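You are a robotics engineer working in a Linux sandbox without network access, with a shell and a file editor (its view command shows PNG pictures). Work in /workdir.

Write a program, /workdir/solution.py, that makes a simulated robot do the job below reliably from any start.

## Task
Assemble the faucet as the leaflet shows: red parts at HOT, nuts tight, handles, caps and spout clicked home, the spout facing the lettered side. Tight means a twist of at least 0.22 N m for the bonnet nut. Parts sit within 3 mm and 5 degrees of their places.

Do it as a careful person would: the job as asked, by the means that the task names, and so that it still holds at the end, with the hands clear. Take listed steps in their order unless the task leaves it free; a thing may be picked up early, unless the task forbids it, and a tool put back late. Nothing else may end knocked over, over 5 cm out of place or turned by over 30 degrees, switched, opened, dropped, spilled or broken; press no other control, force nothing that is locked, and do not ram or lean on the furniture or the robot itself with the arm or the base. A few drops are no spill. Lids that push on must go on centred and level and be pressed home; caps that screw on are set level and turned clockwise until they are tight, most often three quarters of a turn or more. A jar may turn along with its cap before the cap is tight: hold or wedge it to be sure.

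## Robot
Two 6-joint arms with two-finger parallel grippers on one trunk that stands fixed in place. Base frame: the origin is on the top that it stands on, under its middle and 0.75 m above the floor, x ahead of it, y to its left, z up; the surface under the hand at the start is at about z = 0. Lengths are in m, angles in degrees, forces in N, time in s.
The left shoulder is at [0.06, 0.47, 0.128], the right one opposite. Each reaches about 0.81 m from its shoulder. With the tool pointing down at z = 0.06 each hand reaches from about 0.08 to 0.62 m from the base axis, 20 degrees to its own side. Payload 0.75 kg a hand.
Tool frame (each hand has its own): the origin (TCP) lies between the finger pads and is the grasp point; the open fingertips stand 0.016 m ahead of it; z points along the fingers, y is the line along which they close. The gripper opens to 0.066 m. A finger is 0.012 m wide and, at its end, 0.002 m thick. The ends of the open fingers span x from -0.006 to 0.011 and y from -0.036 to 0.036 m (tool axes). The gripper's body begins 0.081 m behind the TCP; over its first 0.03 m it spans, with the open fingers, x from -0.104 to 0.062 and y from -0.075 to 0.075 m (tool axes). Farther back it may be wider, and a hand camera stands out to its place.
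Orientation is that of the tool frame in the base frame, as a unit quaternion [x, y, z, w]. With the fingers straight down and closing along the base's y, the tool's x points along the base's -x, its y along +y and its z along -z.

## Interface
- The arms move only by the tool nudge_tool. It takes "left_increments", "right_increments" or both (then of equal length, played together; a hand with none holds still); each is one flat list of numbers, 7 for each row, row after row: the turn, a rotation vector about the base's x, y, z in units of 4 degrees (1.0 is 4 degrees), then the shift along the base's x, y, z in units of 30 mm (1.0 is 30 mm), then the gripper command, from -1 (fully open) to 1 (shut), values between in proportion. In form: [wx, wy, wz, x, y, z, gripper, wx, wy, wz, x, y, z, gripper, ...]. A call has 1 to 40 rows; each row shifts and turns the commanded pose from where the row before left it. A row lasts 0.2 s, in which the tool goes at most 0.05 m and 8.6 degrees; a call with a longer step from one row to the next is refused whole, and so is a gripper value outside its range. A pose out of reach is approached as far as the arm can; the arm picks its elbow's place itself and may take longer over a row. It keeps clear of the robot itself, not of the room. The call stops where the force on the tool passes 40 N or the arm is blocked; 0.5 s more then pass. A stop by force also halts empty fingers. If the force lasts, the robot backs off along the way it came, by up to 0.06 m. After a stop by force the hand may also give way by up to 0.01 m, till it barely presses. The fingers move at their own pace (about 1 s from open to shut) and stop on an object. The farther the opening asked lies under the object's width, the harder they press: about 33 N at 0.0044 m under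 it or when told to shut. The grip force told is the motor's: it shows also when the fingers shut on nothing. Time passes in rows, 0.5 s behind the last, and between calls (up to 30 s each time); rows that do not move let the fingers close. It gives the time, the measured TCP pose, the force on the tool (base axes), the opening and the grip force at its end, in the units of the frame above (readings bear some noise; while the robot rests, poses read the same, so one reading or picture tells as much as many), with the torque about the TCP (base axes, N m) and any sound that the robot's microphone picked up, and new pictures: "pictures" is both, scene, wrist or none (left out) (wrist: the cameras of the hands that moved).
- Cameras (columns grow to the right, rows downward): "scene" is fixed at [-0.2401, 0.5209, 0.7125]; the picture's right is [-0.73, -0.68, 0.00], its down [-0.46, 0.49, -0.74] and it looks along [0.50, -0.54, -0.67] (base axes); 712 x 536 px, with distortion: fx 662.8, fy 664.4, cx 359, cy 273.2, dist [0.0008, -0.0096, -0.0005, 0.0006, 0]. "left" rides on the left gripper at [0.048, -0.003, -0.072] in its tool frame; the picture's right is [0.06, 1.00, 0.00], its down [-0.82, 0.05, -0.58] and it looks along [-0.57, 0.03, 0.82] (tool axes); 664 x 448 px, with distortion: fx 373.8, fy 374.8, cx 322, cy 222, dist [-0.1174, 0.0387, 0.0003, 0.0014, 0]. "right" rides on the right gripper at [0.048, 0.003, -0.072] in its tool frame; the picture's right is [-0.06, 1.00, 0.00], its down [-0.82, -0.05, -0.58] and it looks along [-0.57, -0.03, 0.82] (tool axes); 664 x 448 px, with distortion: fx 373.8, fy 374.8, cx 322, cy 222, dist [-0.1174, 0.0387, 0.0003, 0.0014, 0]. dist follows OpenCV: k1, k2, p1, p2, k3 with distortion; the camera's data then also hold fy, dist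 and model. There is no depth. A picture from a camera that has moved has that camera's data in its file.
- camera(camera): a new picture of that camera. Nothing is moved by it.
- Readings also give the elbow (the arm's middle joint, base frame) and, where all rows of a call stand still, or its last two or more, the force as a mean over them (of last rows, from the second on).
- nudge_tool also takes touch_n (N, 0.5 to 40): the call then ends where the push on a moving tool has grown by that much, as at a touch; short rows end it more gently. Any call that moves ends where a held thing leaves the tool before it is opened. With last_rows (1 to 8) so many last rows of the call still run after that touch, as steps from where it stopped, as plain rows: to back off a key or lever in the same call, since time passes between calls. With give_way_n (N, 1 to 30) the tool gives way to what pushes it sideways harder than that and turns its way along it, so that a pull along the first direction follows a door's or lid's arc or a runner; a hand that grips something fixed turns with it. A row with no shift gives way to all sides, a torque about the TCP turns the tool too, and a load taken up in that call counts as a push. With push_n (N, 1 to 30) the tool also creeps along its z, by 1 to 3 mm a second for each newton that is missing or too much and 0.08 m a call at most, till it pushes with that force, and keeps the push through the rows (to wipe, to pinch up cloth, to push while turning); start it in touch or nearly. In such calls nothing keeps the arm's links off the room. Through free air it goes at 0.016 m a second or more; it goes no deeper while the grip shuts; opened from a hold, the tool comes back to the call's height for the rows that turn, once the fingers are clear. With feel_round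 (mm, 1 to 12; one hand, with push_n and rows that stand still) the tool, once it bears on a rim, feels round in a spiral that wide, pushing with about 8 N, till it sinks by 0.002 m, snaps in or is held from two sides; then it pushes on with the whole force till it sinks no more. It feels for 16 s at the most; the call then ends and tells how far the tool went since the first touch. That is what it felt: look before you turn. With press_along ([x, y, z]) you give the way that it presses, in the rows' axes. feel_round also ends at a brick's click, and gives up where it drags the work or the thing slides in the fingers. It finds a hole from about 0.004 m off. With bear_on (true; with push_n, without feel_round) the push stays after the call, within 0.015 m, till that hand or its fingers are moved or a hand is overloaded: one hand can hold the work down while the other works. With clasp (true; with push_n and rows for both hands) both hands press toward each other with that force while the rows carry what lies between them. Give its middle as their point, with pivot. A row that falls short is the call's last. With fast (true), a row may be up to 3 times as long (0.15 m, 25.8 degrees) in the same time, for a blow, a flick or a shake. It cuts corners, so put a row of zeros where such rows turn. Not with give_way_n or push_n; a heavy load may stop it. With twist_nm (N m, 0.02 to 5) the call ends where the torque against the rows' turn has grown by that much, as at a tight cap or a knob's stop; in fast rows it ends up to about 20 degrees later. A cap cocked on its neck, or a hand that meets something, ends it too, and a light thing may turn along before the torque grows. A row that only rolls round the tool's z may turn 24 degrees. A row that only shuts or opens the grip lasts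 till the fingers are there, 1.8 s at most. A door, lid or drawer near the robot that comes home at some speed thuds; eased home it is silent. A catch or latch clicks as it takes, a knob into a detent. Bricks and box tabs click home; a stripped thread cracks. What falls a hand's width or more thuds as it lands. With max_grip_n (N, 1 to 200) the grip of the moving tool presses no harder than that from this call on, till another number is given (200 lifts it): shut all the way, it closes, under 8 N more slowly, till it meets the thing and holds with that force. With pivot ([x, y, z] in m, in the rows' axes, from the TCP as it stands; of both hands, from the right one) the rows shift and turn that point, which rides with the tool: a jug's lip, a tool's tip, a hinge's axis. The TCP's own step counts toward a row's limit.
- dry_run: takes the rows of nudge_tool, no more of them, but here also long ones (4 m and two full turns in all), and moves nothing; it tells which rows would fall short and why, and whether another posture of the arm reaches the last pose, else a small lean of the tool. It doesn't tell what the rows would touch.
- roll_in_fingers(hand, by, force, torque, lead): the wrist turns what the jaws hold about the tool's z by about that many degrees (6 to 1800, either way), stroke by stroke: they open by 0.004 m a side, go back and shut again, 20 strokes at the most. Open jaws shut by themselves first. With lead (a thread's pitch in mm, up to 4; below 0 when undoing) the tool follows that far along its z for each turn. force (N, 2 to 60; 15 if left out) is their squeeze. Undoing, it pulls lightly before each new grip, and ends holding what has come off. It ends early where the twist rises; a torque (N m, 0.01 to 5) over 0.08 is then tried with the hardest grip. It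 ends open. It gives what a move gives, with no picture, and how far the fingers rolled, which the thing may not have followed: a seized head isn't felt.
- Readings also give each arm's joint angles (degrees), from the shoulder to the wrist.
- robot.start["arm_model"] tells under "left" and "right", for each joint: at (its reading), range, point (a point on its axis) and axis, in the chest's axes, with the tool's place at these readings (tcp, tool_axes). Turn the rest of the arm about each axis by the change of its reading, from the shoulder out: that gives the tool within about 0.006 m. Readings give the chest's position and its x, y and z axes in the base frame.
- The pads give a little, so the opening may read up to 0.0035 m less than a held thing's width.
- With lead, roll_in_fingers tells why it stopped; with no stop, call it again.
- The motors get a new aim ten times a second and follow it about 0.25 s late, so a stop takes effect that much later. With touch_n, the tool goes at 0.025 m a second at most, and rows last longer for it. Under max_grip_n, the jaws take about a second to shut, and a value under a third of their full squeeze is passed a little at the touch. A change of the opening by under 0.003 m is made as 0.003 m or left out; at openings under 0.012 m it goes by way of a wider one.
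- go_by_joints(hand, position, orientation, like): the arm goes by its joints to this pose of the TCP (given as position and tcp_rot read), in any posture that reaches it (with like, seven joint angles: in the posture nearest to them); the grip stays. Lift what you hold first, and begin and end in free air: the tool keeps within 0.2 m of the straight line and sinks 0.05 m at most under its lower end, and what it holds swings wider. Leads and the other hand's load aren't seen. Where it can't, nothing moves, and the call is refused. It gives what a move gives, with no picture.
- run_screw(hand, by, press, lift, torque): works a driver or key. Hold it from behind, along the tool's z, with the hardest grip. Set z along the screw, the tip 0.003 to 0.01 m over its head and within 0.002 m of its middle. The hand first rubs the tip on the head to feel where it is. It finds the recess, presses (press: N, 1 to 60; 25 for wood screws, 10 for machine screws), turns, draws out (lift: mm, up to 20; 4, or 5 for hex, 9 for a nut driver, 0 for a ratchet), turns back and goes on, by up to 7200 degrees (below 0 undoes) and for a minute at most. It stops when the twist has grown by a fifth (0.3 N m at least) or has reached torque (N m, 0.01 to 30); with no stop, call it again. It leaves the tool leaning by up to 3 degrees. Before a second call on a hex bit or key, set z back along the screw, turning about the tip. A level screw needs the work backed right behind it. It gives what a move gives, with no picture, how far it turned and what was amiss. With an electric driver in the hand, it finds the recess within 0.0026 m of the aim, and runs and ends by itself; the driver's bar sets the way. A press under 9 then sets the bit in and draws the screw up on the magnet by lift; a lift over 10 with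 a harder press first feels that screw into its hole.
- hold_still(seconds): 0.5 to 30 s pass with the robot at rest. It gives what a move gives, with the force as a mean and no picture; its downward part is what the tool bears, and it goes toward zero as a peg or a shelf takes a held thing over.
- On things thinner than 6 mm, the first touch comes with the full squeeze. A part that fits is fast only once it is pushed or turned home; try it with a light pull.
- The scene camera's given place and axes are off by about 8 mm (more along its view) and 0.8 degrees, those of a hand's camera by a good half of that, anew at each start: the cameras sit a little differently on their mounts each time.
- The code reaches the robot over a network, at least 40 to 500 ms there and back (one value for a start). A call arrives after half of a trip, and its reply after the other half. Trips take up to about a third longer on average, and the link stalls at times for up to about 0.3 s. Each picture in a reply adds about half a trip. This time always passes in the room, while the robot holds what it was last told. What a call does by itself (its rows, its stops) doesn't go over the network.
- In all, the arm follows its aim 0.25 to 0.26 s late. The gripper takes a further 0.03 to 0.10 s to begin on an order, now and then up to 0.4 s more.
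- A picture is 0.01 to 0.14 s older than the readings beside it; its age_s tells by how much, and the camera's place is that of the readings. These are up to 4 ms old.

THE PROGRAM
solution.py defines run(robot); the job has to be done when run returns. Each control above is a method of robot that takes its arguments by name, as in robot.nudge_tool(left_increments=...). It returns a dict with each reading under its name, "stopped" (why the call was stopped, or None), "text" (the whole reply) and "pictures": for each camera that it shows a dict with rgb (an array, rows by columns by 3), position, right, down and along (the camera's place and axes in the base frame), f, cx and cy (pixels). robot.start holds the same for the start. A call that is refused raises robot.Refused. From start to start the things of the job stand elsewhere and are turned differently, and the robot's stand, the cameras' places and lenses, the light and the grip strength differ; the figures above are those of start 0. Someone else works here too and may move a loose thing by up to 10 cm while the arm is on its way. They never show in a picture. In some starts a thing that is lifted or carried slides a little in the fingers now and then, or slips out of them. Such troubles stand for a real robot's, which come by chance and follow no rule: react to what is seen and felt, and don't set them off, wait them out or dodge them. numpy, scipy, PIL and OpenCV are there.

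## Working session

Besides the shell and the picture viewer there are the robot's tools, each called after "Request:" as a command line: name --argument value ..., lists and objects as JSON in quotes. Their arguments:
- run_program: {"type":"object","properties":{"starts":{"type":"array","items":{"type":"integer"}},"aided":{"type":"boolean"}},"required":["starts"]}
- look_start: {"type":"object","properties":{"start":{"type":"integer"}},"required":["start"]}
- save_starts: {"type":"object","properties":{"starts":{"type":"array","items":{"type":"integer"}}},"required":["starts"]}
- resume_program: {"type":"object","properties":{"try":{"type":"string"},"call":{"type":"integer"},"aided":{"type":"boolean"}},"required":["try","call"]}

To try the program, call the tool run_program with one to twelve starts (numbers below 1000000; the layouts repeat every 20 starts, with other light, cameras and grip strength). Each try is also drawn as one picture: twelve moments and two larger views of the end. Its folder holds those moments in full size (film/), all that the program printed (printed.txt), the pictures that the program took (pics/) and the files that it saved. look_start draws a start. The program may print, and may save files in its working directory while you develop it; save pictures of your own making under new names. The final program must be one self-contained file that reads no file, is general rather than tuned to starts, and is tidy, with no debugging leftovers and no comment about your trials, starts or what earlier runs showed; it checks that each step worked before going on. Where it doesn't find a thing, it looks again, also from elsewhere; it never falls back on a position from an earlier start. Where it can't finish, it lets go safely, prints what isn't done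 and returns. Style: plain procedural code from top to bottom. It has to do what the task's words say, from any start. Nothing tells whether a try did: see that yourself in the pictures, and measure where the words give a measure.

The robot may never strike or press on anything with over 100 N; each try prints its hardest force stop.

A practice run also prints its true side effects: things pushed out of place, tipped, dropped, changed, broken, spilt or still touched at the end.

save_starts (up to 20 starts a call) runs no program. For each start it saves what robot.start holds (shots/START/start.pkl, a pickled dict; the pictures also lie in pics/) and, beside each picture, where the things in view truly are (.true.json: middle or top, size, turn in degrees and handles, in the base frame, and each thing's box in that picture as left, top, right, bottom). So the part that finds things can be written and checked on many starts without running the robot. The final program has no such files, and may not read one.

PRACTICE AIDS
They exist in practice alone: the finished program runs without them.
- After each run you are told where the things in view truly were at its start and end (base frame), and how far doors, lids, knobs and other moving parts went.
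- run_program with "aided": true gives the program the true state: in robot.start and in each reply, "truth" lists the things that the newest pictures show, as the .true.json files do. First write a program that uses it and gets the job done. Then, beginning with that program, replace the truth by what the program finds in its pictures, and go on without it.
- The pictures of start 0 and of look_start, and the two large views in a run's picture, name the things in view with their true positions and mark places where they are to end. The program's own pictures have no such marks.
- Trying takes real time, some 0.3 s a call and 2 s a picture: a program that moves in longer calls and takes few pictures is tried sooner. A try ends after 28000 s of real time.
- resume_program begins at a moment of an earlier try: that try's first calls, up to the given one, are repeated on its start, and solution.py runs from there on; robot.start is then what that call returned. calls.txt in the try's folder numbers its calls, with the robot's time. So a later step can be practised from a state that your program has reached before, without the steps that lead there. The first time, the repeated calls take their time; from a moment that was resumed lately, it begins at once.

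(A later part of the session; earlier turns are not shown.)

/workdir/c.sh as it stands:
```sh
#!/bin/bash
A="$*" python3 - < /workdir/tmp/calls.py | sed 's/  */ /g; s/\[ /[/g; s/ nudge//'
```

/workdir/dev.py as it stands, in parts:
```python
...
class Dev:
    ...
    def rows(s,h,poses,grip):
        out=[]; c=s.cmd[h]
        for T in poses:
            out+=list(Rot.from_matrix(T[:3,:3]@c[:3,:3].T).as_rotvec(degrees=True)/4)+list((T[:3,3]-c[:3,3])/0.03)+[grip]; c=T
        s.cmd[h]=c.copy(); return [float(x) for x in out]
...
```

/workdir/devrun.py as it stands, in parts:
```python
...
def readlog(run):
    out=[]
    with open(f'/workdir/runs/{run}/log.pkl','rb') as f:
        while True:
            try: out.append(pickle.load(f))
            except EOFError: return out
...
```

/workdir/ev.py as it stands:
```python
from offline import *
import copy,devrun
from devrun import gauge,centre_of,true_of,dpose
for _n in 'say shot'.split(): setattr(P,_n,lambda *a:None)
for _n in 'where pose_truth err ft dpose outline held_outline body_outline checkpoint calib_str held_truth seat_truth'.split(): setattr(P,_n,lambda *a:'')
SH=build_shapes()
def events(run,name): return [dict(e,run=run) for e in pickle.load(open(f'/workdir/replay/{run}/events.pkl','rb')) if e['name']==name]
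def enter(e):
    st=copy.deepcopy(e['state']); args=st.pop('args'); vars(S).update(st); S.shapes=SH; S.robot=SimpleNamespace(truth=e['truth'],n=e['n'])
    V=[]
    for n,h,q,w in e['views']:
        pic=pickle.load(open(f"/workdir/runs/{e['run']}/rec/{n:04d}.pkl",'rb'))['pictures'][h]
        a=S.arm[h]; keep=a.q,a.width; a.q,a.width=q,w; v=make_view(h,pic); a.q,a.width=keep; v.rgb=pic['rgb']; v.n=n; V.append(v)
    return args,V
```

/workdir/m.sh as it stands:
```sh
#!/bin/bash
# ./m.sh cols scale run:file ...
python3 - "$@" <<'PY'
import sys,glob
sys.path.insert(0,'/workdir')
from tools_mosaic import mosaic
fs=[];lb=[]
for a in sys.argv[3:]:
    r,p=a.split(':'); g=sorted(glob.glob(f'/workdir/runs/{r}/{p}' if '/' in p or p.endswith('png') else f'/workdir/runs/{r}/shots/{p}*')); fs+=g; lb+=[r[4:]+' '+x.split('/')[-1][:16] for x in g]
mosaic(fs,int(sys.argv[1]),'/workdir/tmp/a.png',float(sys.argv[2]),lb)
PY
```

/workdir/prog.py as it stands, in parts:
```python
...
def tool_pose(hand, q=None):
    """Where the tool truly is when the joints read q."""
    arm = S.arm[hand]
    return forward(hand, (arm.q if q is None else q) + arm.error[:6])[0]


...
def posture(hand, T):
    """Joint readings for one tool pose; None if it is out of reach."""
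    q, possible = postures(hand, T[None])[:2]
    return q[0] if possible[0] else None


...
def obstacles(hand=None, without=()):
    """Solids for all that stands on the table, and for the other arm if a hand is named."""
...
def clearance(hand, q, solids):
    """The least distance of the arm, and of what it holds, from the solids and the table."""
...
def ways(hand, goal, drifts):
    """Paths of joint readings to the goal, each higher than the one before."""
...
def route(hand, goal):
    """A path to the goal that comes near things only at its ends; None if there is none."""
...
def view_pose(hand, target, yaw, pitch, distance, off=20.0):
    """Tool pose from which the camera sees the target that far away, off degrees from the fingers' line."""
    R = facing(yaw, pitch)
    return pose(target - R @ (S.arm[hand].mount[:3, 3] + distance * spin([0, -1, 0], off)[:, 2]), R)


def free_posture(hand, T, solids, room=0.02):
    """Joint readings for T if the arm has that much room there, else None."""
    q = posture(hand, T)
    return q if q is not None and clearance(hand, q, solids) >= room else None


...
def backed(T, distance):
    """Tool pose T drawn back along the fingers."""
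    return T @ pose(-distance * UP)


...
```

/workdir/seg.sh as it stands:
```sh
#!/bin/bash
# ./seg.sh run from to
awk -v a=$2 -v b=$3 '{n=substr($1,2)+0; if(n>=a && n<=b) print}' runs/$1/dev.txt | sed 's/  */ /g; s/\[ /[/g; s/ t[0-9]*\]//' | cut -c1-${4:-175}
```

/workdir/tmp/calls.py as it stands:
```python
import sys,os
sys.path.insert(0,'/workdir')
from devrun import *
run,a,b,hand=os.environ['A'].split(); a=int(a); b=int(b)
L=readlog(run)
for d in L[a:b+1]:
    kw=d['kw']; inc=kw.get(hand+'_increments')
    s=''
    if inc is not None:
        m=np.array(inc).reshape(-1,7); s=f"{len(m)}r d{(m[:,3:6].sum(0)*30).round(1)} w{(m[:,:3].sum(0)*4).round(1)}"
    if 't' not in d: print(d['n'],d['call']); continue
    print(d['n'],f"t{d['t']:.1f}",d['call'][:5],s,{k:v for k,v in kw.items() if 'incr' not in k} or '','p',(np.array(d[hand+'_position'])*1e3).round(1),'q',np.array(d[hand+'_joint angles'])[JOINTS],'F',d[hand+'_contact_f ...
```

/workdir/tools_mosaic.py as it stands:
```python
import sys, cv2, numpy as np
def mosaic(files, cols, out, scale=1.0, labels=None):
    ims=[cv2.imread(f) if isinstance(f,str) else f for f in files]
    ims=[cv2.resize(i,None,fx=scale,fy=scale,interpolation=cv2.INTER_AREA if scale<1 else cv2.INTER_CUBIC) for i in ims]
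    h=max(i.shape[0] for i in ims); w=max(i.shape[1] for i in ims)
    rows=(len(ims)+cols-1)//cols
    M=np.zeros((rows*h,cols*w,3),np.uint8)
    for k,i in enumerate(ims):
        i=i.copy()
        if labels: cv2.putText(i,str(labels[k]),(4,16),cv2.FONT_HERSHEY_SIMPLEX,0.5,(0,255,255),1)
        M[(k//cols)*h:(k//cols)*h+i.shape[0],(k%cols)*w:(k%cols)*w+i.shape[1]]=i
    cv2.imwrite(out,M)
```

View /workdir/tmp/a.png

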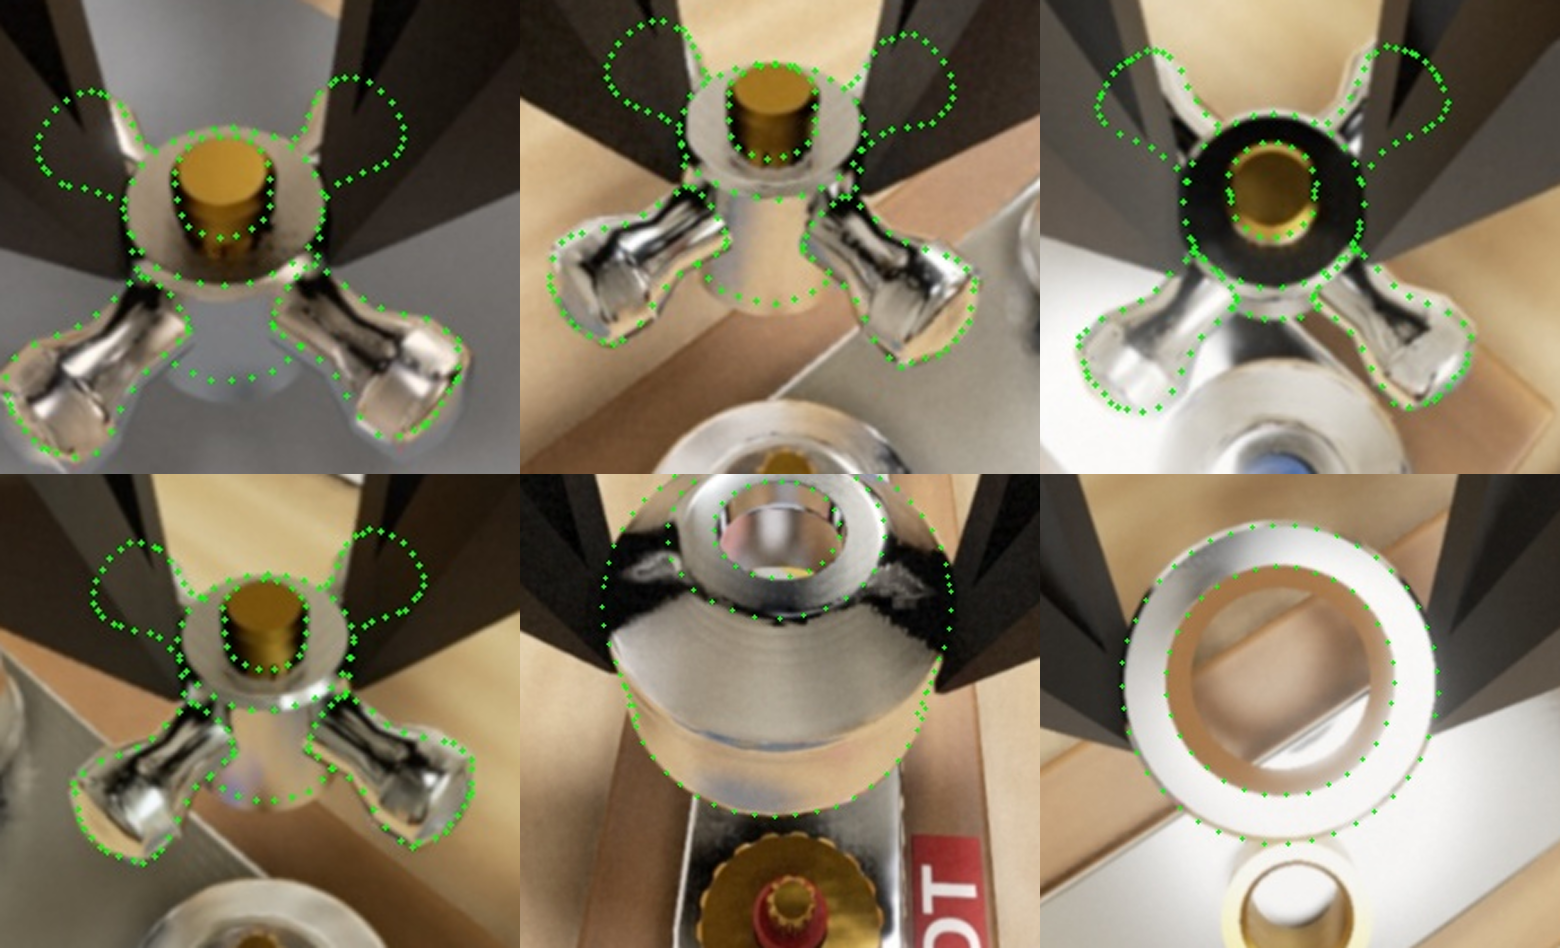

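```bash
cd /workdir && ./seg.sh 029_start59 1050 1240 190 | grep -v "sink" ; ./seg.sh 029_start59 1540 1900 190 | grep -v "sink" | awk '{k=$0; sub(/^\[[0-9]*/,"",k); if(k!=p) print; p=k}' | sed 's/np.float64//g'
```

```text
[1051 refit spout 0.61 [0.18 0.28 -0.03 0.18 -0.48 1.84] tilt 3 TRUTH d[0.3 1.6 0.9] tilt 3
[1060 at grasp [1.49 0.22 -1.8 0.34 0.14 -0.23] F[1.2 -0.6 0.4] M[0.05 -0.02 0.08] w35.6 g0.1
[1061 shut [1.07 -0.05 -2.58 0.28 0.37 -0.24] F[0.7 -0.5 3.4] M[0.07 -0.01 0.07] w16.1 g32.8
[1063 held 0.75 firm [-0.38 0.11 0.16 -0.27 -0.63 0.13] [47, 32, 24, 28, 24] F[0.1 0.4 -4. ] M[0.14 -0.04 0.03] w16.2 g33.0 TRUTH d[-0.4 1.4 1. ] tilt 4 vs 3
[1065 held 0.69 LOOSE [-0.8 0.06 6.64 -0.01 -1.16 0.46] [12, 16, 7, 4, 17] F[0.4 0.8 -0.4] M[-0.02 0.08 -0.03] w16.1 g33.3 TRUTH d[-1.6 -0.3 1.5] tilt 1 vs 0
[1065 body 0.84 68 marks 52 52 [0.32 0.21 0.02 0.02 -0. -0.12]
[1084 STUCK (0, 0) 16.5
[1111 PLAN spout middle left 15.2 tilt 30 at [314. 32. 60.] to None
[1114 TROUBLE the left arm has no free way travel < approach < fetch < mount < attempt
[1114 PLAN spout middle left 17.4 tilt 29 at [314. 32. 60.] to None
[1116 TROUBLE the left arm has no free way travel < approach < fetch < mount < attempt
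[1116 PLAN spout middle left 20.1 tilt 30 at [314. 32. 60.] to None
[1118 TROUBLE the left arm has no free way travel < approach < fetch < mount < attempt
[1118 PLAN spout middle left 21.1 tilt 30 at [314. 32. 60.] to [313. 32. 60.]
[1122 refit spout 0.55 [-2.26 -3.23 -0.98 0.56 1.58 -3.67] tilt 2 TRUTH d[2.4 3.4 2.2] tilt 2
[1131 at grasp [-0.15 -0.02 2.33 -0.58 -0.33 -0.01] F[-1.1 0.9 -0.8] M[0.07 -0.02 -0.02] w36.1 g0.0
[1132 shut [-0.13 -0.47 2.87 -0.53 -0.45 -0.54] F[0.6 2.5 0.2] M[0.11 -0.03 0. ] w16.2 g33.1
[1134 held 0.35 firm [1.47 -0.12 -0.27 -0.41 -0.75 -1.68] [6, -21, 4, -23, -6] F[0.5 -0.1 -3.7] M[0.01 0.01 0. ] w16.2 g33.2 TRUTH d[2.2 1.7 1.2] tilt 4 vs 2
[1136 held 0.48 firm [3.07 -0.08 -0.23 -0.45 -0.04 -1.74] [26, -2, 0, -9, -22] F[-2. 2.1 -2.2] M[0.08 -0.01 0.03] w16.2 g33.0 TRUTH d[2.4 -2.2 1.6] tilt 2 vs 1
[1136 body 0.9 20 marks 0 0 [-0.94 -4.63 0. -0. -0. 0.87]
[1138 body 0.85 216 marks 149 161 [-0.06 -0.39 -0.02 -0. 0. 0.35]
[1157 STUCK (0, 0) 17.1
[1175 STUCK (1.5, 0) 17.3
[1193 STUCK (-1.5, 0) 17.5
[1210 STUCK (0, 1.5) 17.3
[1228 STUCK (0, -1.5) 17.4
[1233 held 0.37 LOOSE [3.41 -0.15 0.16 0.28 7.94 -0.16] [-3, -6, -9, -3, -13] F[-1.4 2. -3.4] M[-0.03 0. 0. ] w16.1 g33.3 TRUTH d[4.9 -2.5 -0.4] tilt 12 vs 8
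[1233 body 0.79 19 marks 0 2 [-0.8 -4.64 0. -0. -0. 0.42]
[1235 body 0.84 210 marks 143 157 [-0.15 -0.16 0.01 -0.04 -0.01 -0.02]
[1238 held 0.41 firm [0.01 -0.04 0.02 0.12 -0.09 -0.15] [15, 3, -10, -6, 6] F[2.7 -3.3 -1.1] M[0.13 0. -0.01] w16.1 g32.9 TRUTH d[5. -2.5 -0.2] tilt 4 vs 0
[1238 body 0.88 8 marks 0 0 [0.11 -2.79 0. -0. -0. 0.13]
[1240 body 0.88 195 marks 137 147 [-0.19 -0.15 -0.02 0.01 0. -0.01]
[1548 STUCK (0, -1.5) 14.8
[1553 held 0.27 firm [0.25 0.29 -0.27 0.38 -1.81 0.24] [-3, -26, -16, -23, -33] F[0.2 1.3 -4.4] M[-0.01 0.07 0. ] w16.1 g32.9 TRUTH d[2.3 4.6 -11.1] tilt 16 vs 3
[1553 body 0.74 35 marks 29 35 [-0.12 0.41 0. -0. -0. -0.02]
[1583 PLAN spout middle left 21.8 tilt 28 at [314. 33. 56.] to [313. 31. 60.]
[1587 refit spout 0.25 [0.93 0.84 -0.48 -1.52 -0.82 11.61] tilt 1 TRUTH d[-62.5 -177.2 -104.4] tilt 95
[1587 TROUBLE the spout is not where it was refit < approach < fetch < mount < attempt
[1589 changes [[356.0, -140.0, 18.0], [288.0, -140.0, 18.0]]
[1595 examine [356. -140. 18.] [('spout', (0.46), (0.35), array([364., -128., 22.]), 88, 'TRUTH d[2.7 -75.8 23.8] tilt 95'), ('spout', (0.12), (0.15),
[1602 examine [314. 32. 0.] [('spout', (0.35), (0.39), array([269., 124., 63.]), 90, 'TRUTH d[105.6 -296.3 -18. ] tilt 95'), ('spout', (0.27), (0.25),
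[1608 body 0.84 232 marks 139 151 [-0.1 -0.02 0.02 -0.02 0.01 -0.3 ]
[1608 on boss spout 0.25 [-1.41 2.9 -2.01 -0.2 -0.61 30.89] TRUTH d[19.6 -178.8 -106.5] tilt 95
[1639 examine [248. -239. 25.] [('spout', (0.39), (0.3), array([248., -244., 21.]), 87, 'TRUTH d[6.3 -0.2 22.3] tilt 95'), ('spout', (0.2), (0.2), arr
[1645 examine [109. -348. 21.] []
[1652 examine [72. 298. 22.] [('spout', (0.04), (0.06), array([73., 266., 22.]), 88, 'TRUTH d[151.3 -486.1 21.9] tilt 95')]
[1658 examine [568. 544. 22.] [('spout', (0.36), (0.29), array([564., 547., 21.]), 89, 'TRUTH d[-340.9 -667.3 24.3] tilt 95')]
[1664 examine [660. 203. 19.] [('spout', (0.18), (0.22), array([658., 206., 25.]), 88, 'TRUTH d[-299.9 -423.6 20.4] tilt 95')]
[1699 examine [255. -248. 22.] [('spout', (0.44), (0.33), array([266., -237., 19.]), 89, 'TRUTH d[-0.2 -11.1 23. ] tilt 95'), ('spout', (0.24), (0.21)
[1706 examine [331. 147. 64.] []
[1712 examine [213. 620. 24.] []
[1718 examine [211. 380. 26.] []
[1724 examine [569. 548. 18.] [('spout', (0.25), (0.28), array([576., 547., 22.]), 93, 'TRUTH d[-252.3 -640.1 24. ] tilt 95')]
[1724 after search missing [('spout', None)]
[1755 examine [248. -239. 25.] [('spout', (0.42), (0.31), array([263., -240., 18.]), 87, 'TRUTH d[2.9 -8.5 24. ] tilt 95'), ('spout', (0.21), (0.21), 
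[1761 examine [317. -203. 21.] [('spout', (0.43), (0.3), array([344., -180., 18.]), 87, 'TRUTH d[-30. -68.8 24. ] tilt 95'), ('spout', (0.2), (0.17), 
[1768 examine [567. 544. 23.] [('spout', (0.29), (0.29), array([587., 556., 20.]), 87, 'TRUTH d[-344.1 -657.3 20.7] tilt 95')]
[1774 examine [627. 451. 23.] []
[1781 examine [355. -143. 22.] [('spout', (0.42), (0.35), array([362., -139., 17.]), 91, 'TRUTH d[-2.3 16.6 25.9] tilt 95'), ('spout', (0.12), (0.14),
[1817 examine [246. -238. 22.] [('spout', (0.55), (0.43), array([249., -238., 23.]), 89, 'TRUTH d[5.5 -6.1 21.1] tilt 95'), ('spout', (0.17), (0.2), a
[1817 after search missing []
[1817 PLAN spout middle right 17.0 tilt 42 at [227. -251. 23.] to None
[1821 refit spout 0.62 [-0.99 -1.42 5.04 5.26 9.39 0.7 ] tilt 95 TRUTH d[7.3 -5.3 17.4] tilt 95
[1821 PLAN spout middle right 18.2 tilt 11 at [226. -253. 28.] to [410. -294. 26.]
[1825 refit spout 0.5 [0.33 -0.28 1.55 -1.37 0.25 0.34] tilt 96 TRUTH d[7.5 -5.4 18.1] tilt 95
[1830 at grasp [-0.06 -0.45 -0.27 -0.17 0.11 -0.2 ] F[-0.4 -0.4 -1.9] M[0.03 -0.08 -0.01] w36.0 g0.1
[1831 shut [0.38 -0.11 0.66 -0.03 0.03 0.17] F[-0.3 0.4 0.2] M[-0.02 -0.06 -0.05] w16.1 g33.1
[1833 held 0.44 firm [-1.24 -0.24 0.34 1.22 -0.19 0.82] [14, 4, 5, 4, 3] F[-0.3 0.2 -3.4] M[-0.04 -0.05 0.02] w16.1 g32.9 TRUTH d[6.7 -5.8 19.5] tilt 95 vs 95
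[1835 held 0.54 LOOSE [-1.76 0.14 -0.34 -0. -7.96 -0.48] [4, 8, 2, 6, 7] F[0.2 -0.4 -0.2] M[0.02 0.13 0.01] w16.1 g33.1 TRUTH d[-2.9 0.5 19.5] tilt 89 vs 82
[1838 >> nudge_tool stopped in row 8 (right hand): the force on the tool changed by as much as was asked; the None
[1838 down [-0.62 -2.41 -11.75 -0.1 -0.21 -0.28] F[1.9 -1.6 1. ] M[0.09 -0.07 -0.05] w16.1 g33.0
[1841 PLAN spout middle right 10.6 tilt 50 at [410. -294. 26.] to None
[1845 refit spout 0.52 [7.06 -1.42 2.88 7.1 -6.28 -3.89] tilt 97 TRUTH d[1.8 0.4 -3.8] tilt 96
[1845 PLAN spout middle right 16.5 tilt 48 at [417. -295. 29.] to None
[1850 refit spout 0.69 [0.34 0.15 0.42 -0.12 7.88 0.52] tilt 97 TRUTH d[1.9 -0.2 1.3] tilt 96
[1853 at grasp [0.12 -0.72 -0.12 -0.07 0.01 0.05] F[0.8 -1. 1.1] M[0.03 0.04 0.06] w36.1 g0.1
[1854 shut [-0.99 0.3 -1.14 -0.21 0.13 0.48] F[-0.4 -0.9 4.2] M[-0.11 -0.1 -0.02] w16.2 g33.1
[1856 held 0.61 firm [-0.44 0.25 -0.03 0.07 0.56 0.18] [30, 18, -14, 1, 8] F[-1.1 -0.3 -3.8] M[0.05 0.05 -0.06] w16.2 g33.0 TRUTH d[1.8 -0.2 0.1] tilt 97 vs 96
[1859 held 0.56 firm [-0.71 0.47 0.05 0.28 1.1 -0.9 ] [25, 9, 15, 5, 20] F[0.6 -0.1 -0.6] M[-0.03 -0.03 0.04] w16.2 g33.5 TRUTH d[0.8 0.8 0.8] tilt 1 vs 0
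[1859 body 0.59 34 marks 9 9 [-0.53 0.5 0. -0. 0. 0.02]
[1861 body 0.84 149 marks 106 113 [-0.01 -0.2 -0.02 -0. -0. 0.1 ]
[1889 >> nudge_tool None snap
[1892 TROUBLE the spout cannot be checked measure < mount < attempt
[1893 END 1
```

```bash
cd /workdir && ./m.sh 3 0.75 029_start59:1063 029_start59:1065 029_start59:1134 029_start59:1136 029_start59:1233 029_start59:1238
```

```text
(no output)
```

View /workdir/tmp/a.png

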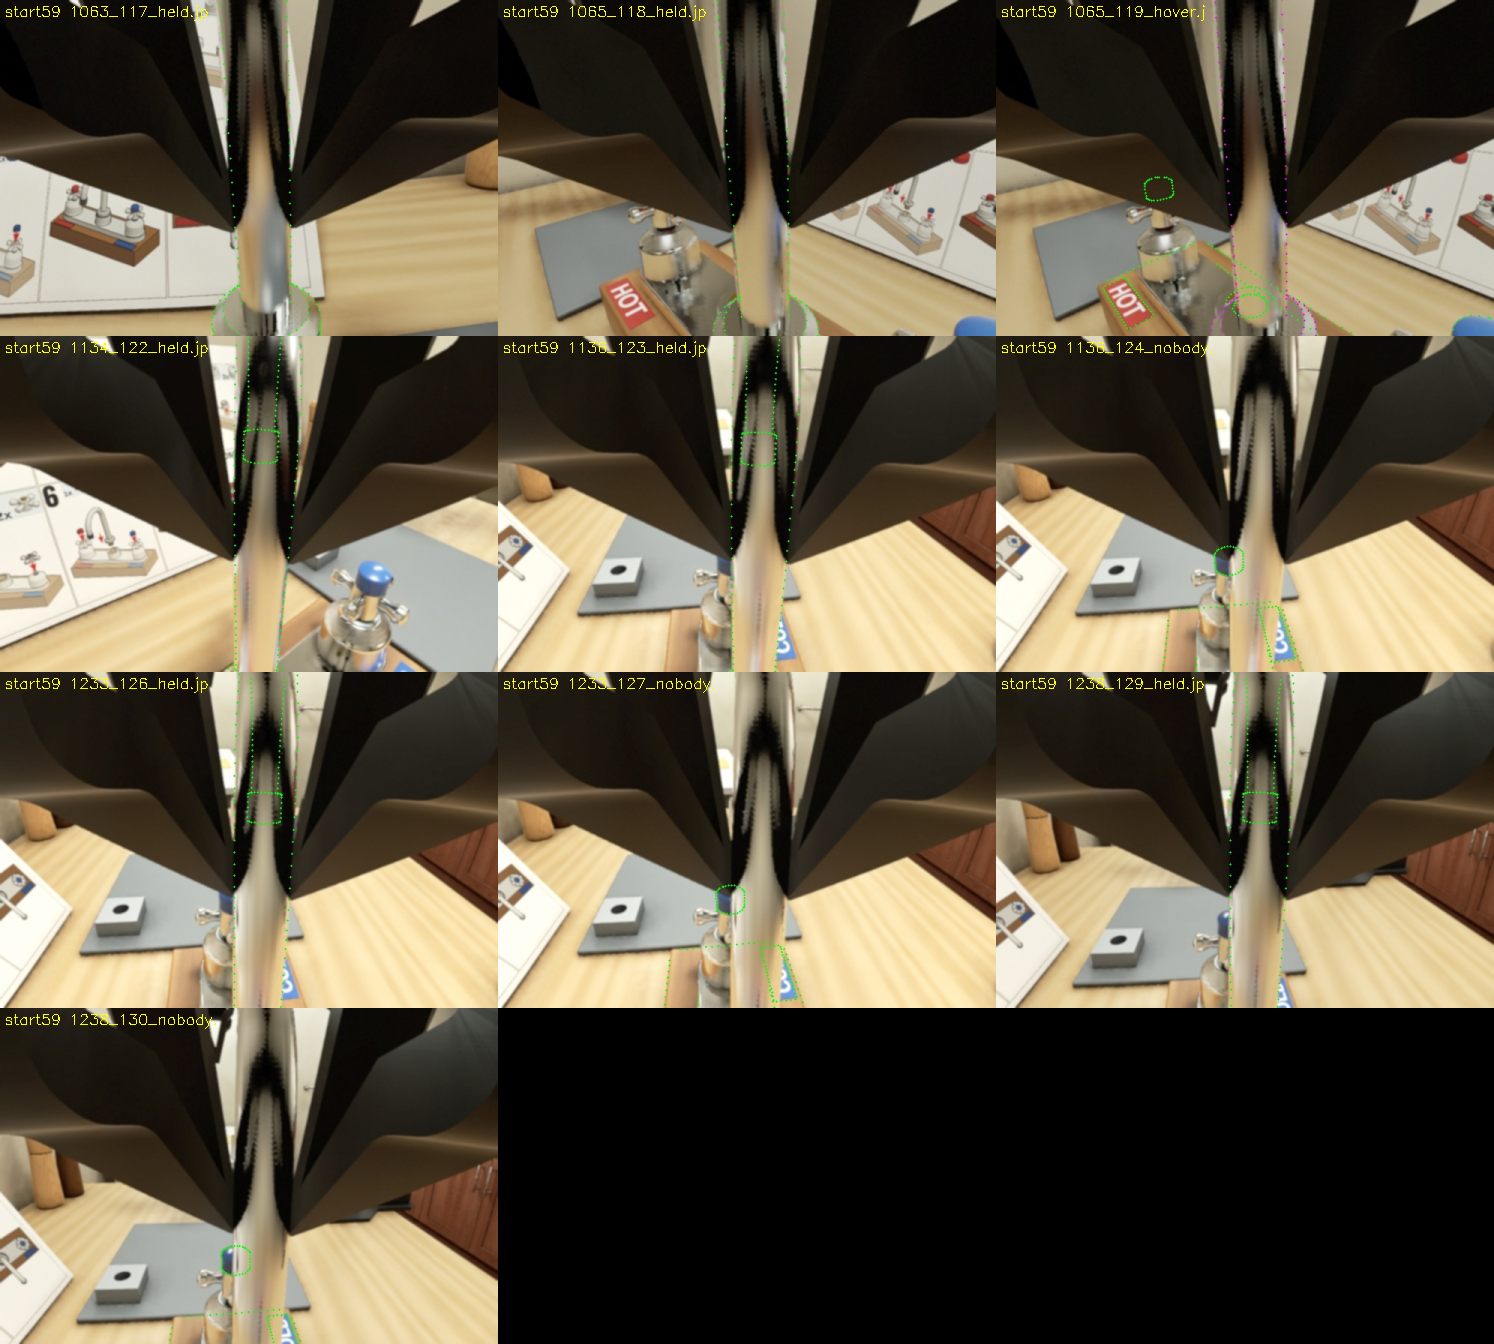

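```bash
cd /workdir && ./seg.sh 029_start50 828 846 170; ./c.sh 029_start50 833 840 left | cut -c1-250;  python3 - <<'E'
from devrun import *
import glob,collections
C=collections.Counter()
for d in sorted(glob.glob('runs/02[5-9]_*')):
    for r in readlog(d[5:]):
        if r.get('heard'): 
            C[str(r['heard'])]+=1
            if r['heard']!='snap': print(d,r['n'],r['heard'],r['call'])
print(C)
L=readlog('029_start50'); print([r['text'] for r in L if r['n']==837][0][-700:])
E
```

```text
[832 sink 0 [0.3 0.4 8.6] [-0.02 -0.28 0.07] F[0.5 0.7 0.4] M[-0.08 0.06 -0.02] w19.5 g33.0
[833 sink 0 [0. -0.2 2.4] [-0.76 0.11 0.02] F[-3. -5.4 0.5] M[0.05 -0.05 -0.01] w19.5 g33.1
[834 sink 0 [0.1 -0.2 2.4] [-0.74 0.23 -0.07] F[-2.8 -8.4 3.3] M[-0.07 -0.05 0.02] w19.5 g32.7
[835 sink 0 [0.2 -0.2 2.3] [-0.96 0.29 -0.07] F[-4.1 -10.1 6.4] M[-0.06 0.05 -0.03] w19.5 g33.1
[836 >> nudge_tool None snap
[836 sink 9 [-0.1 -0.5 0.2] [-1.29 0.46 -0.05] F[-1.6 -5.8 8.5] M[0.05 -0.06 -0.01] w19.5 g33.6
[837 >> nudge_tool None pop
[843 body 0.72 68 marks 28 36 [-0.45 2.66 0.07 -0.09 -0.04 0.08]
[843 measure red cap 0.91 [0.43 -3.78 1.49 1.1 -0.08 0. ] [39, 32, -5, -5, -19, -19] TRUTH d[1.2 0.3 0.5] tilt 0 yaw 75.0
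[843 RESULT red cap hot True 1.5 1.1 -0.0
[843 CHECKPOINT step10 843
[845 PLAN blue cap cold right 1.7 tilt 0 at [227. -279. 8.] to None
833 t1508.3 p [324.5 347.8 304.2] q [24.5 -11.8 88.3 0.5 102.7 24.7] F [-0.1, 0.1, 0.2] w 65.9 
834 t1509.3 p [324.5 347.8 304.2] q [24.5 -11.8 88.3 0.5 102.7 24.7] F [-0.2, 0.4, -0.8] w 65.9 
835 t1510.2 p [324.5 347.8 304.2] q [24.5 -11.8 88.3 0.5 102.7 24.7] F [0.6, 0.5, 0.6] w 65.9 
836 t1511.1 p [324.5 347.8 304.2] q [24.5 -11.8 88.3 0.5 102.7 24.7] F [-0.8, 0.3, -0.3] w 65.9 
837 t1512.3 p [324.5 347.8 304.2] q [24.5 -11.8 88.3 0.5 102.7 24.7] F [-0.1, 0.0, 0.6] w 65.9 
838 t1514.2 p [324.5 347.8 304.2] q [24.5 -11.8 88.3 0.5 102.7 24.7] F [-0.2, -0.6, -0.7] w 65.9 
839 t1515.5 p [324.5 347.8 304.2] q [24.5 -11.8 88.3 0.5 102.7 24.7] F [0.1, -0.6, -0.1] w 65.9 
840 t1517.7 p [324.5 347.8 304.2] q [24.5 -11.8 88.3 0.5 102.7 24.7] F [-0.7, 0.3, -0.4] w 65.9 
runs/025_start19 644 thud nudge_tool
runs/026_start24 1009 thud nudge_tool
runs/026_start24 1011 thud nudge_tool
runs/026_start26 1305 pop nudge_tool
runs/026_start27 1082 pop nudge_tool
runs/026_start34 312 thud nudge_tool
runs/026_start38 312 thud nudge_tool
runs/028_start2 742 thud nudge_tool
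runs/029_start50 837 pop nudge_tool
Counter({'snap': 94, 'thud': 6, 'pop': 3})
t_contact_force: [-0.1, 0.0, 0.6]
left_ft_torque: [0.01, 0.03, -0.01]
left_grip_width: 0.0659
left_grip_force: 0.0
left_joint angles: [24.5, -11.8, 0.0, 88.3, 0.5, 102.7, 24.7]
left_elbow: [0.0571, 0.4708, 0.4338]
right_position: [0.3145, 0.022, 0.1368]
right_tcp_rot: [-0.489, 0.853, 0.089, 0.162]
right_contact_force: [-1.5, -3.5, -3.0]
right_ft_torque: [0.07, 0.02, 0.01]
right_grip_width: 0.0195
right_grip_force: 33.2
right_joint angles: [63.3, 26.1, 0.0, 73.1, -2.0, 59.6, 4.3]
right_elbow: [0.1429, -0.3043, 0.371]
right joints allow a turn about the tool's z of: [170.0, -180.0]
chest position: [-0.0001, 0.0, 0.1279]
chest axes: [[1.0, 0.0, 0.0], [0.0, 1.0, 0.0], [0.0, 0.0, 1.0]]
heard: pop
```

```bash
cd /workdir && ./seg.sh 026_start26 1300 1316 150; echo; ./seg.sh 026_start27 1078 1092 150; python3 - <<'E'
from devrun import *
for run,n in (('026_start26',1305),('026_start27',1082),('029_start50',837)):
    for r in readlog(run):
        if n-2<=r['n']<=n+1 and 'kw' in r:
            k=[k for k in r['kw'] if 'increments' in k][0]; h=k.split('_')[0]; rows=np.array(r['kw'][k]).reshape(-1,7)
            print(run,r['n'],len(rows),'rot',(rows[:,:3].sum(0)*4).round(1),'mm',(rows[:,3:6].sum(0)*30).round(1),'g',rows[-1,6],'p',np.array(r[h+'_position'])*1e3,r[h+'_contact_force'],r.get('heard'))
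E
```

```text
[1303 at grasp [-0.02 0.37 -0.25 0.14 0.13 -0.07] F[0.5 1. 2.2] M[-0.05 0.04 -0.07] w36.0 g0.0
[1304 shut [0.61 0.29 -0.12 0.07 -0.13 0.05] F[-2.2 -1.5 7.5] M[-0.05 0.06 -0.1 ] w16.1 g33.6
[1305 >> nudge_tool None pop
[1306 held 0.64 firm [-0.53 0.24 -0.07 -0.08 0.03 0.42] [38, 26, 26, 26] F[0.3 0.4 -4.5] M[-0.01 -0.06 0.02] w16.1 g33.2 TRUTH d[0.2 1.7 0.5] tilt 1 v
[1308 held 0.62 firm [-0.96 0.24 0.08 -0.11 -1.74 0.6 ] [35, 22, 10, 14] F[2.7 2.4 -0.6] M[-0.12 -0.03 0.06] w16.1 g33.0 TRUTH d[3. 3.5 1.2] tilt 5 vs
[1308 body 0.52 23 marks 0 0 [1.21 -4.46 -0. -0. 0. 1.57]
[1310 body 0.84 115 marks 86 88 [-1.85 -2.19 0.03 0.02 0.03 -0.22]

[1078 at grasp [0.13 -0.01 -0.79 -0.14 0.29 0.11] F[-0.9 -3.3 -0.1] M[-0.07 0.01 -0.01] w36.2 g0.0
[1079 shut [0.52 1.77 0.24 0.29 -0.04 0.16] F[-3.7 -6.9 2.4] M[-0.06 -0.13 0. ] w16.2 g33.2
[1081 held 0.55 LOOSE [0.14 -0.17 3.62 -0.03 -0.6 0.57] [23, 14, 24, 5] F[-1.9 -0.7 -22.5] M[0.03 -0.07 0.07] w16.2 g33.2 TRUTH d[2.5 4. 0.4] tilt 0 v
[1082 >> nudge_tool None pop
[1083 held 0.63 LOOSE [6.37 -0.3 0.04 0.01 3.64 -0.22] [0, 28, 26, 8] F[1.5 1.4 -0.4] M[-0.11 -0.03 0.08] w16.2 g32.9 TRUTH d[4.6 1.9 1.3] tilt 3 vs 2
[1083 body 0.46 13 marks 0 0 [4.02 -3.94 -0. -0. 0. 2.84]
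[1085 body 0.94 132 marks 103 103 [-3.13 -5.62 -0.03 -0.01 -0.02 0.21]
[1088 held 0.6 firm [0.56 0.13 -0.19 0. 0.17 0.13] [36, 11, 29, 27] F[2. 2.9 -1.8] M[-0.06 -0.08 0.01] w16.2 g32.8 TRUTH d[1. -4.7 1.2] tilt 2 vs 0
[1088 body 0.5 18 marks 1 7 [-1.28 3.3 0. 0. -0.01 -1.09]
[1090 body 0.94 127 marks 97 97 [0.06 0.23 -0.02 0. -0.02 0.04]
026_start26 1303 1 rot [-0.2 -0.1  0. ] mm [ 2.6 -0.1 -3.9] g -0.09090909090909105 p [312.6  14.1 135.1] [0.5, 1.0, 2.2] None
026_start26 1304 3 rot [0. 0. 0.] mm [0. 0. 0.] g 1.0 p [313.3  14.  135.2] [-2.2, -1.5, 7.5] None
026_start26 1305 2 rot [ 2.1 -0.5  0.9] mm [-3.3  2.5 54.6] g 1.0 p [310.5  14.2 157.4] [0.2, 0.0, -4.7] pop
026_start26 1306 1 rot [0. 0. 0.] mm [0. 0. 0.] g 1.0 p [310.3  14.4 158.8] [0.3, 0.4, -4.5] None
026_start27 1080 2 rot [ 1.6 -0.9 -0.2] mm [-1.  -1.3 52.2] g 1.0 p [294.3  30.9 145.2] [-0.9, 0.5, -22.9] None
026_start27 1081 1 rot [0. 0. 0.] mm [0. 0. 0.] g 1.0 p [294.4  31.  145.9] [-1.9, -0.7, -22.5] None
026_start27 1082 21 rot [ 0.1  4.3 54.7] mm [ 31.2 -52.6  10.5] g 1.0 p [330.2 -14.7 204.7] [-0.3, 0.7, -0.7] pop
026_start27 1083 1 rot [0. 0. 0.] mm [0. 0. 0.] g 1.0 p [329.7 -15.5 202.6] [1.5, 1.4, -0.4] None
029_start50 835 1 rot [-0.3  0.1 -0. ] mm [ 0.   0.1 -3.1] g 1.0 p [314.4  22.3 137.6] [-4.1, -10.1, 6.4] None
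029_start50 836 1 rot [-1.1  0.6 -0. ] mm [-1.8 -3.1 -7.4] g 1.0 p [314.2  22.  135.5] [-1.6, -5.8, 8.5] snap
029_start50 837 2 rot [ 3.1 -1.9 -0.1] mm [ 1.8  2.7 34.9] g 1.0 p [314.5  22.  136.8] [-1.5, -3.5, -3.0] pop
029_start50 838 3 rot [0. 0. 0.] mm [0. 0. 0.] g -0.2272727272727273 p [314.5  22.3 137.7] [0.9, -0.8, -0.2] None
```

```bash
cd /workdir && cat > tmp/t.py <<'E'
from ev import *
def load(run,n):
    c=pickle.load(open(f'runs/{run}/ck_tr{n}.pkl','rb')); vars(S).update(c['state']); S.robot=SimpleNamespace(truth=c['truth'],n=c['n']); return dict(c['frames'])
for run,n in (('029_start59',1114),('029_start47',1383)):
    F=load(run,n); hand=F['travel']['hand']; T=F['travel']['T']; goal=posture(hand,T); sol=obstacles(hand)
    print(run,hand,'start',tool_pose(hand)[:3,3],np.degrees(S.arm[hand].q).round(),'goal',T[:3,3],None if goal is None else np.degrees(goal).round(),'w',S.arm[hand].width,S.arm[hand].opening)
    if goal is None: continue
    print('rooms',[round(clearance(hand,q,sol)*1e3,1) for q in (S.arm[hand].q,goal)],'backed',[None if posture(hand,backed(T,d)) is None else round(clearance(hand,posture(hand,backed(T,d)),sol)*1e3,1) for d in (.02,.04,.06,.08)])
    for path in ways(hand,goal,np.zeros((2,2))): print(np.array([clearance(hand,q,sol)*1e3 for q in path]).round().astype(int))
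F=load('029_start59',1892); print({k:v for k,v in F['measure'].items() if k in('hand','yaw','target')})
for hand in HANDS:
    sol=obstacles(hand); print(hand,tool_pose(hand)[:3,3],np.degrees(S.arm[hand].q).round(),clearance(hand,S.arm[hand].q,sol),S.arm[hand].width)
hand='right'; sol=obstacles(hand); yaw=F['measure']['yaw']; target=F['measure']['target']
for t in (-35,35):
    print([(turn,lean,route(hand,free_posture(hand,T,sol,.015)) is not None) for turn in (0,25,-25,50,-50) for lean in (0,10,-10,20,-20,30,-30,40) for T in [view_pose(hand,target,yaw+t+turn,10+lean,.25)] if free_posture(hand,T,sol,.015) is not None][:8])
E
python3 - < tmp/t.py
```

```text
029_start59 left start [0.32 0.05 0.32] [ 51.  26.  36.  18. 106. 133.] goal [0.29 0.03 0.17] [ 73.  22.  75. -28.  78.  84.] w 0.0361 0.036000000000000004
rooms [np.float64(62.4), np.float64(8.5)] backed [np.float64(15.1), np.float64(23.3), None, None]
[ 51  41  30  20  11   2  -3  -8  -9  -9 -12 -12 -10  -5   1   4   6   8]
[ 51  41  30  20  11   2  -3  -8  -9  -9 -12 -12 -10  -5   1   4   6   8]
[ 51  41  30  20  11   2  -3  -8  -9  -9 -12 -12 -10  -5   1   4   6   8]
[ 52  42  32  23  14   5  -2  -6  -8  -9 -12 -10  -8  -5   0   4   6   9   9   8]
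[54 45 37 30 23 17 11  5  0 -3 -6 -3 -4 -1  2  5  9  9  7  8]
[56 49 43 38 33 29 25 21 18 16 15 14 14 15 17 20 20 10  6  6  8]
[ 73  86 101 117 134 152 155 145 135 126 117 109 102  96  96 102 110 118 128 139 150 139 120  99  76  55  32  16  20  20  10   6   6   8]
[58 54 50 47 44 42 41 39 39 39 39 40 42 44 46 49 49 28 14  4  3  8]
[ 73  86 101 117 134 152 155 145 135 126 117 109 102  96  96 103 111 120 131 142 155 155 135 114  94  73  55  46  49  49  28  14   4   3   8]
029_start47 right start [ 0.43 -0.15  0.27] [ 42.  33.  32.  -1. 113. 135.] goal [ 0.44 -0.2   0.12] [  33.   47.   42.   10.  115. -162.] w 0.0358 0.036000000000000004
rooms [np.float64(92.9), np.float64(8.2)] backed [np.float64(14.9), None, None, None]
[ 90  86  82  78  74  71  67  63  59  56  52  49  46  43  41  38  35  33  30  28  26  24  23  22  21  21  21  22  22  21  17  14  10   6   3   0  -4  -6  -8  -7  -6  -8
 -10  -9  -9  -7  -4   0   3   5   7   8]
[ 90  86  82  78  74  71  67  63  59  56  52  49  46  43  41  38  35  33  30  28  26  24  23  22  21  21  21  22  22  21  17  14  10   6   3   0  -4  -6  -8  -7  -6  -8
 -10  -9  -9  -7  -4   0   3   5   7   8]
[ 90  87  83  79  75  72  68  65  61  58  54  51  48  46  43  40  38  35  32  30  28  26  25  23  23  22  21  21  21  21  21  17  13  10   6   2  -1  -5  -8  -8  -6  -8
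  -9 -10  -9  -9  -9  -7  -3   0   5   6   6   8]
[ 91  87  84  81  77  74  71  68  65  62  59  56  53  51  48  46  44  42  39  37  34  32  30  29  27  26  24  23  22  22  21  21  20  20  18  15  11   8   5   2  -1  -5
  -6  -7  -8  -9  -9 -10  -9  -9 -10 -10  -2   5   8]
[ 90  86  82  78  74  71  67  63  59  56  52  49  46  43  41  38  35  33  30  28  26  24  23  22  21  21  21  22  22  21  17  14  10   6   3   0  -4  -6  -8  -7  -6  -8
 -10  -9  -9  -7  -4   0   3   5   7   8]
[ 90  86  82  78  74  71  67  63  59  56  52  49  46  43  41  38  35  33  30  28  26  24  23  22  21  21  21  22  22  21  17  14  10   6   3   0  -4  -6  -8  -7  -6  -8
 -10  -9  -9  -7  -4   0   3   5   7   8]
[ 91  88  87  87  87  89  89  91  92  94  97 101 106 111 108 102  96  96 100 103 107 111 109 104  96  88  80  72  64  56  49  41  34  27  20  14   8   3  -1  -3  -3  -6
  -6 -10  -9  -9 -10 -10  -5   0   4   7   8]
[ 96 100 100  98  96  93  91  89  84  80  76  72  68  64  60  56  52  48  45  41  38  35  32  29  26  23  20  18  17  16  16  15  15  15  16  12   8   4   0  -3  -7  -8
  -9  -9  -9 -10 -13 -11 -10  -6  -2   2   4   6   8]
[ 96 100 100  99  98  98  97  97  97  98  99 100 102 105 108 112 111 106 101  96  96 100 103 107 111 109 104  96  88  80  72  64  56  49  41  34  27  20  14   8   3  -1
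  -3  -3  -6  -6 -10  -9  -9 -10 -10  -5   0   4   7   8]
{'hand': 'right', 'yaw': np.float64(-90.31384543730208), 'target': array([0.31, 0.03, 0.17])}
left [0.33 0.35 0.31] [ 23. -12.  87.   2. 105.  24.] 0.09386802624084659 0.0659
right [ 0.31 -0.01  0.17] [ 52.  12.  98.  45.  40. 114.] 0.019373011799139264 0.0363
[]
[]
```

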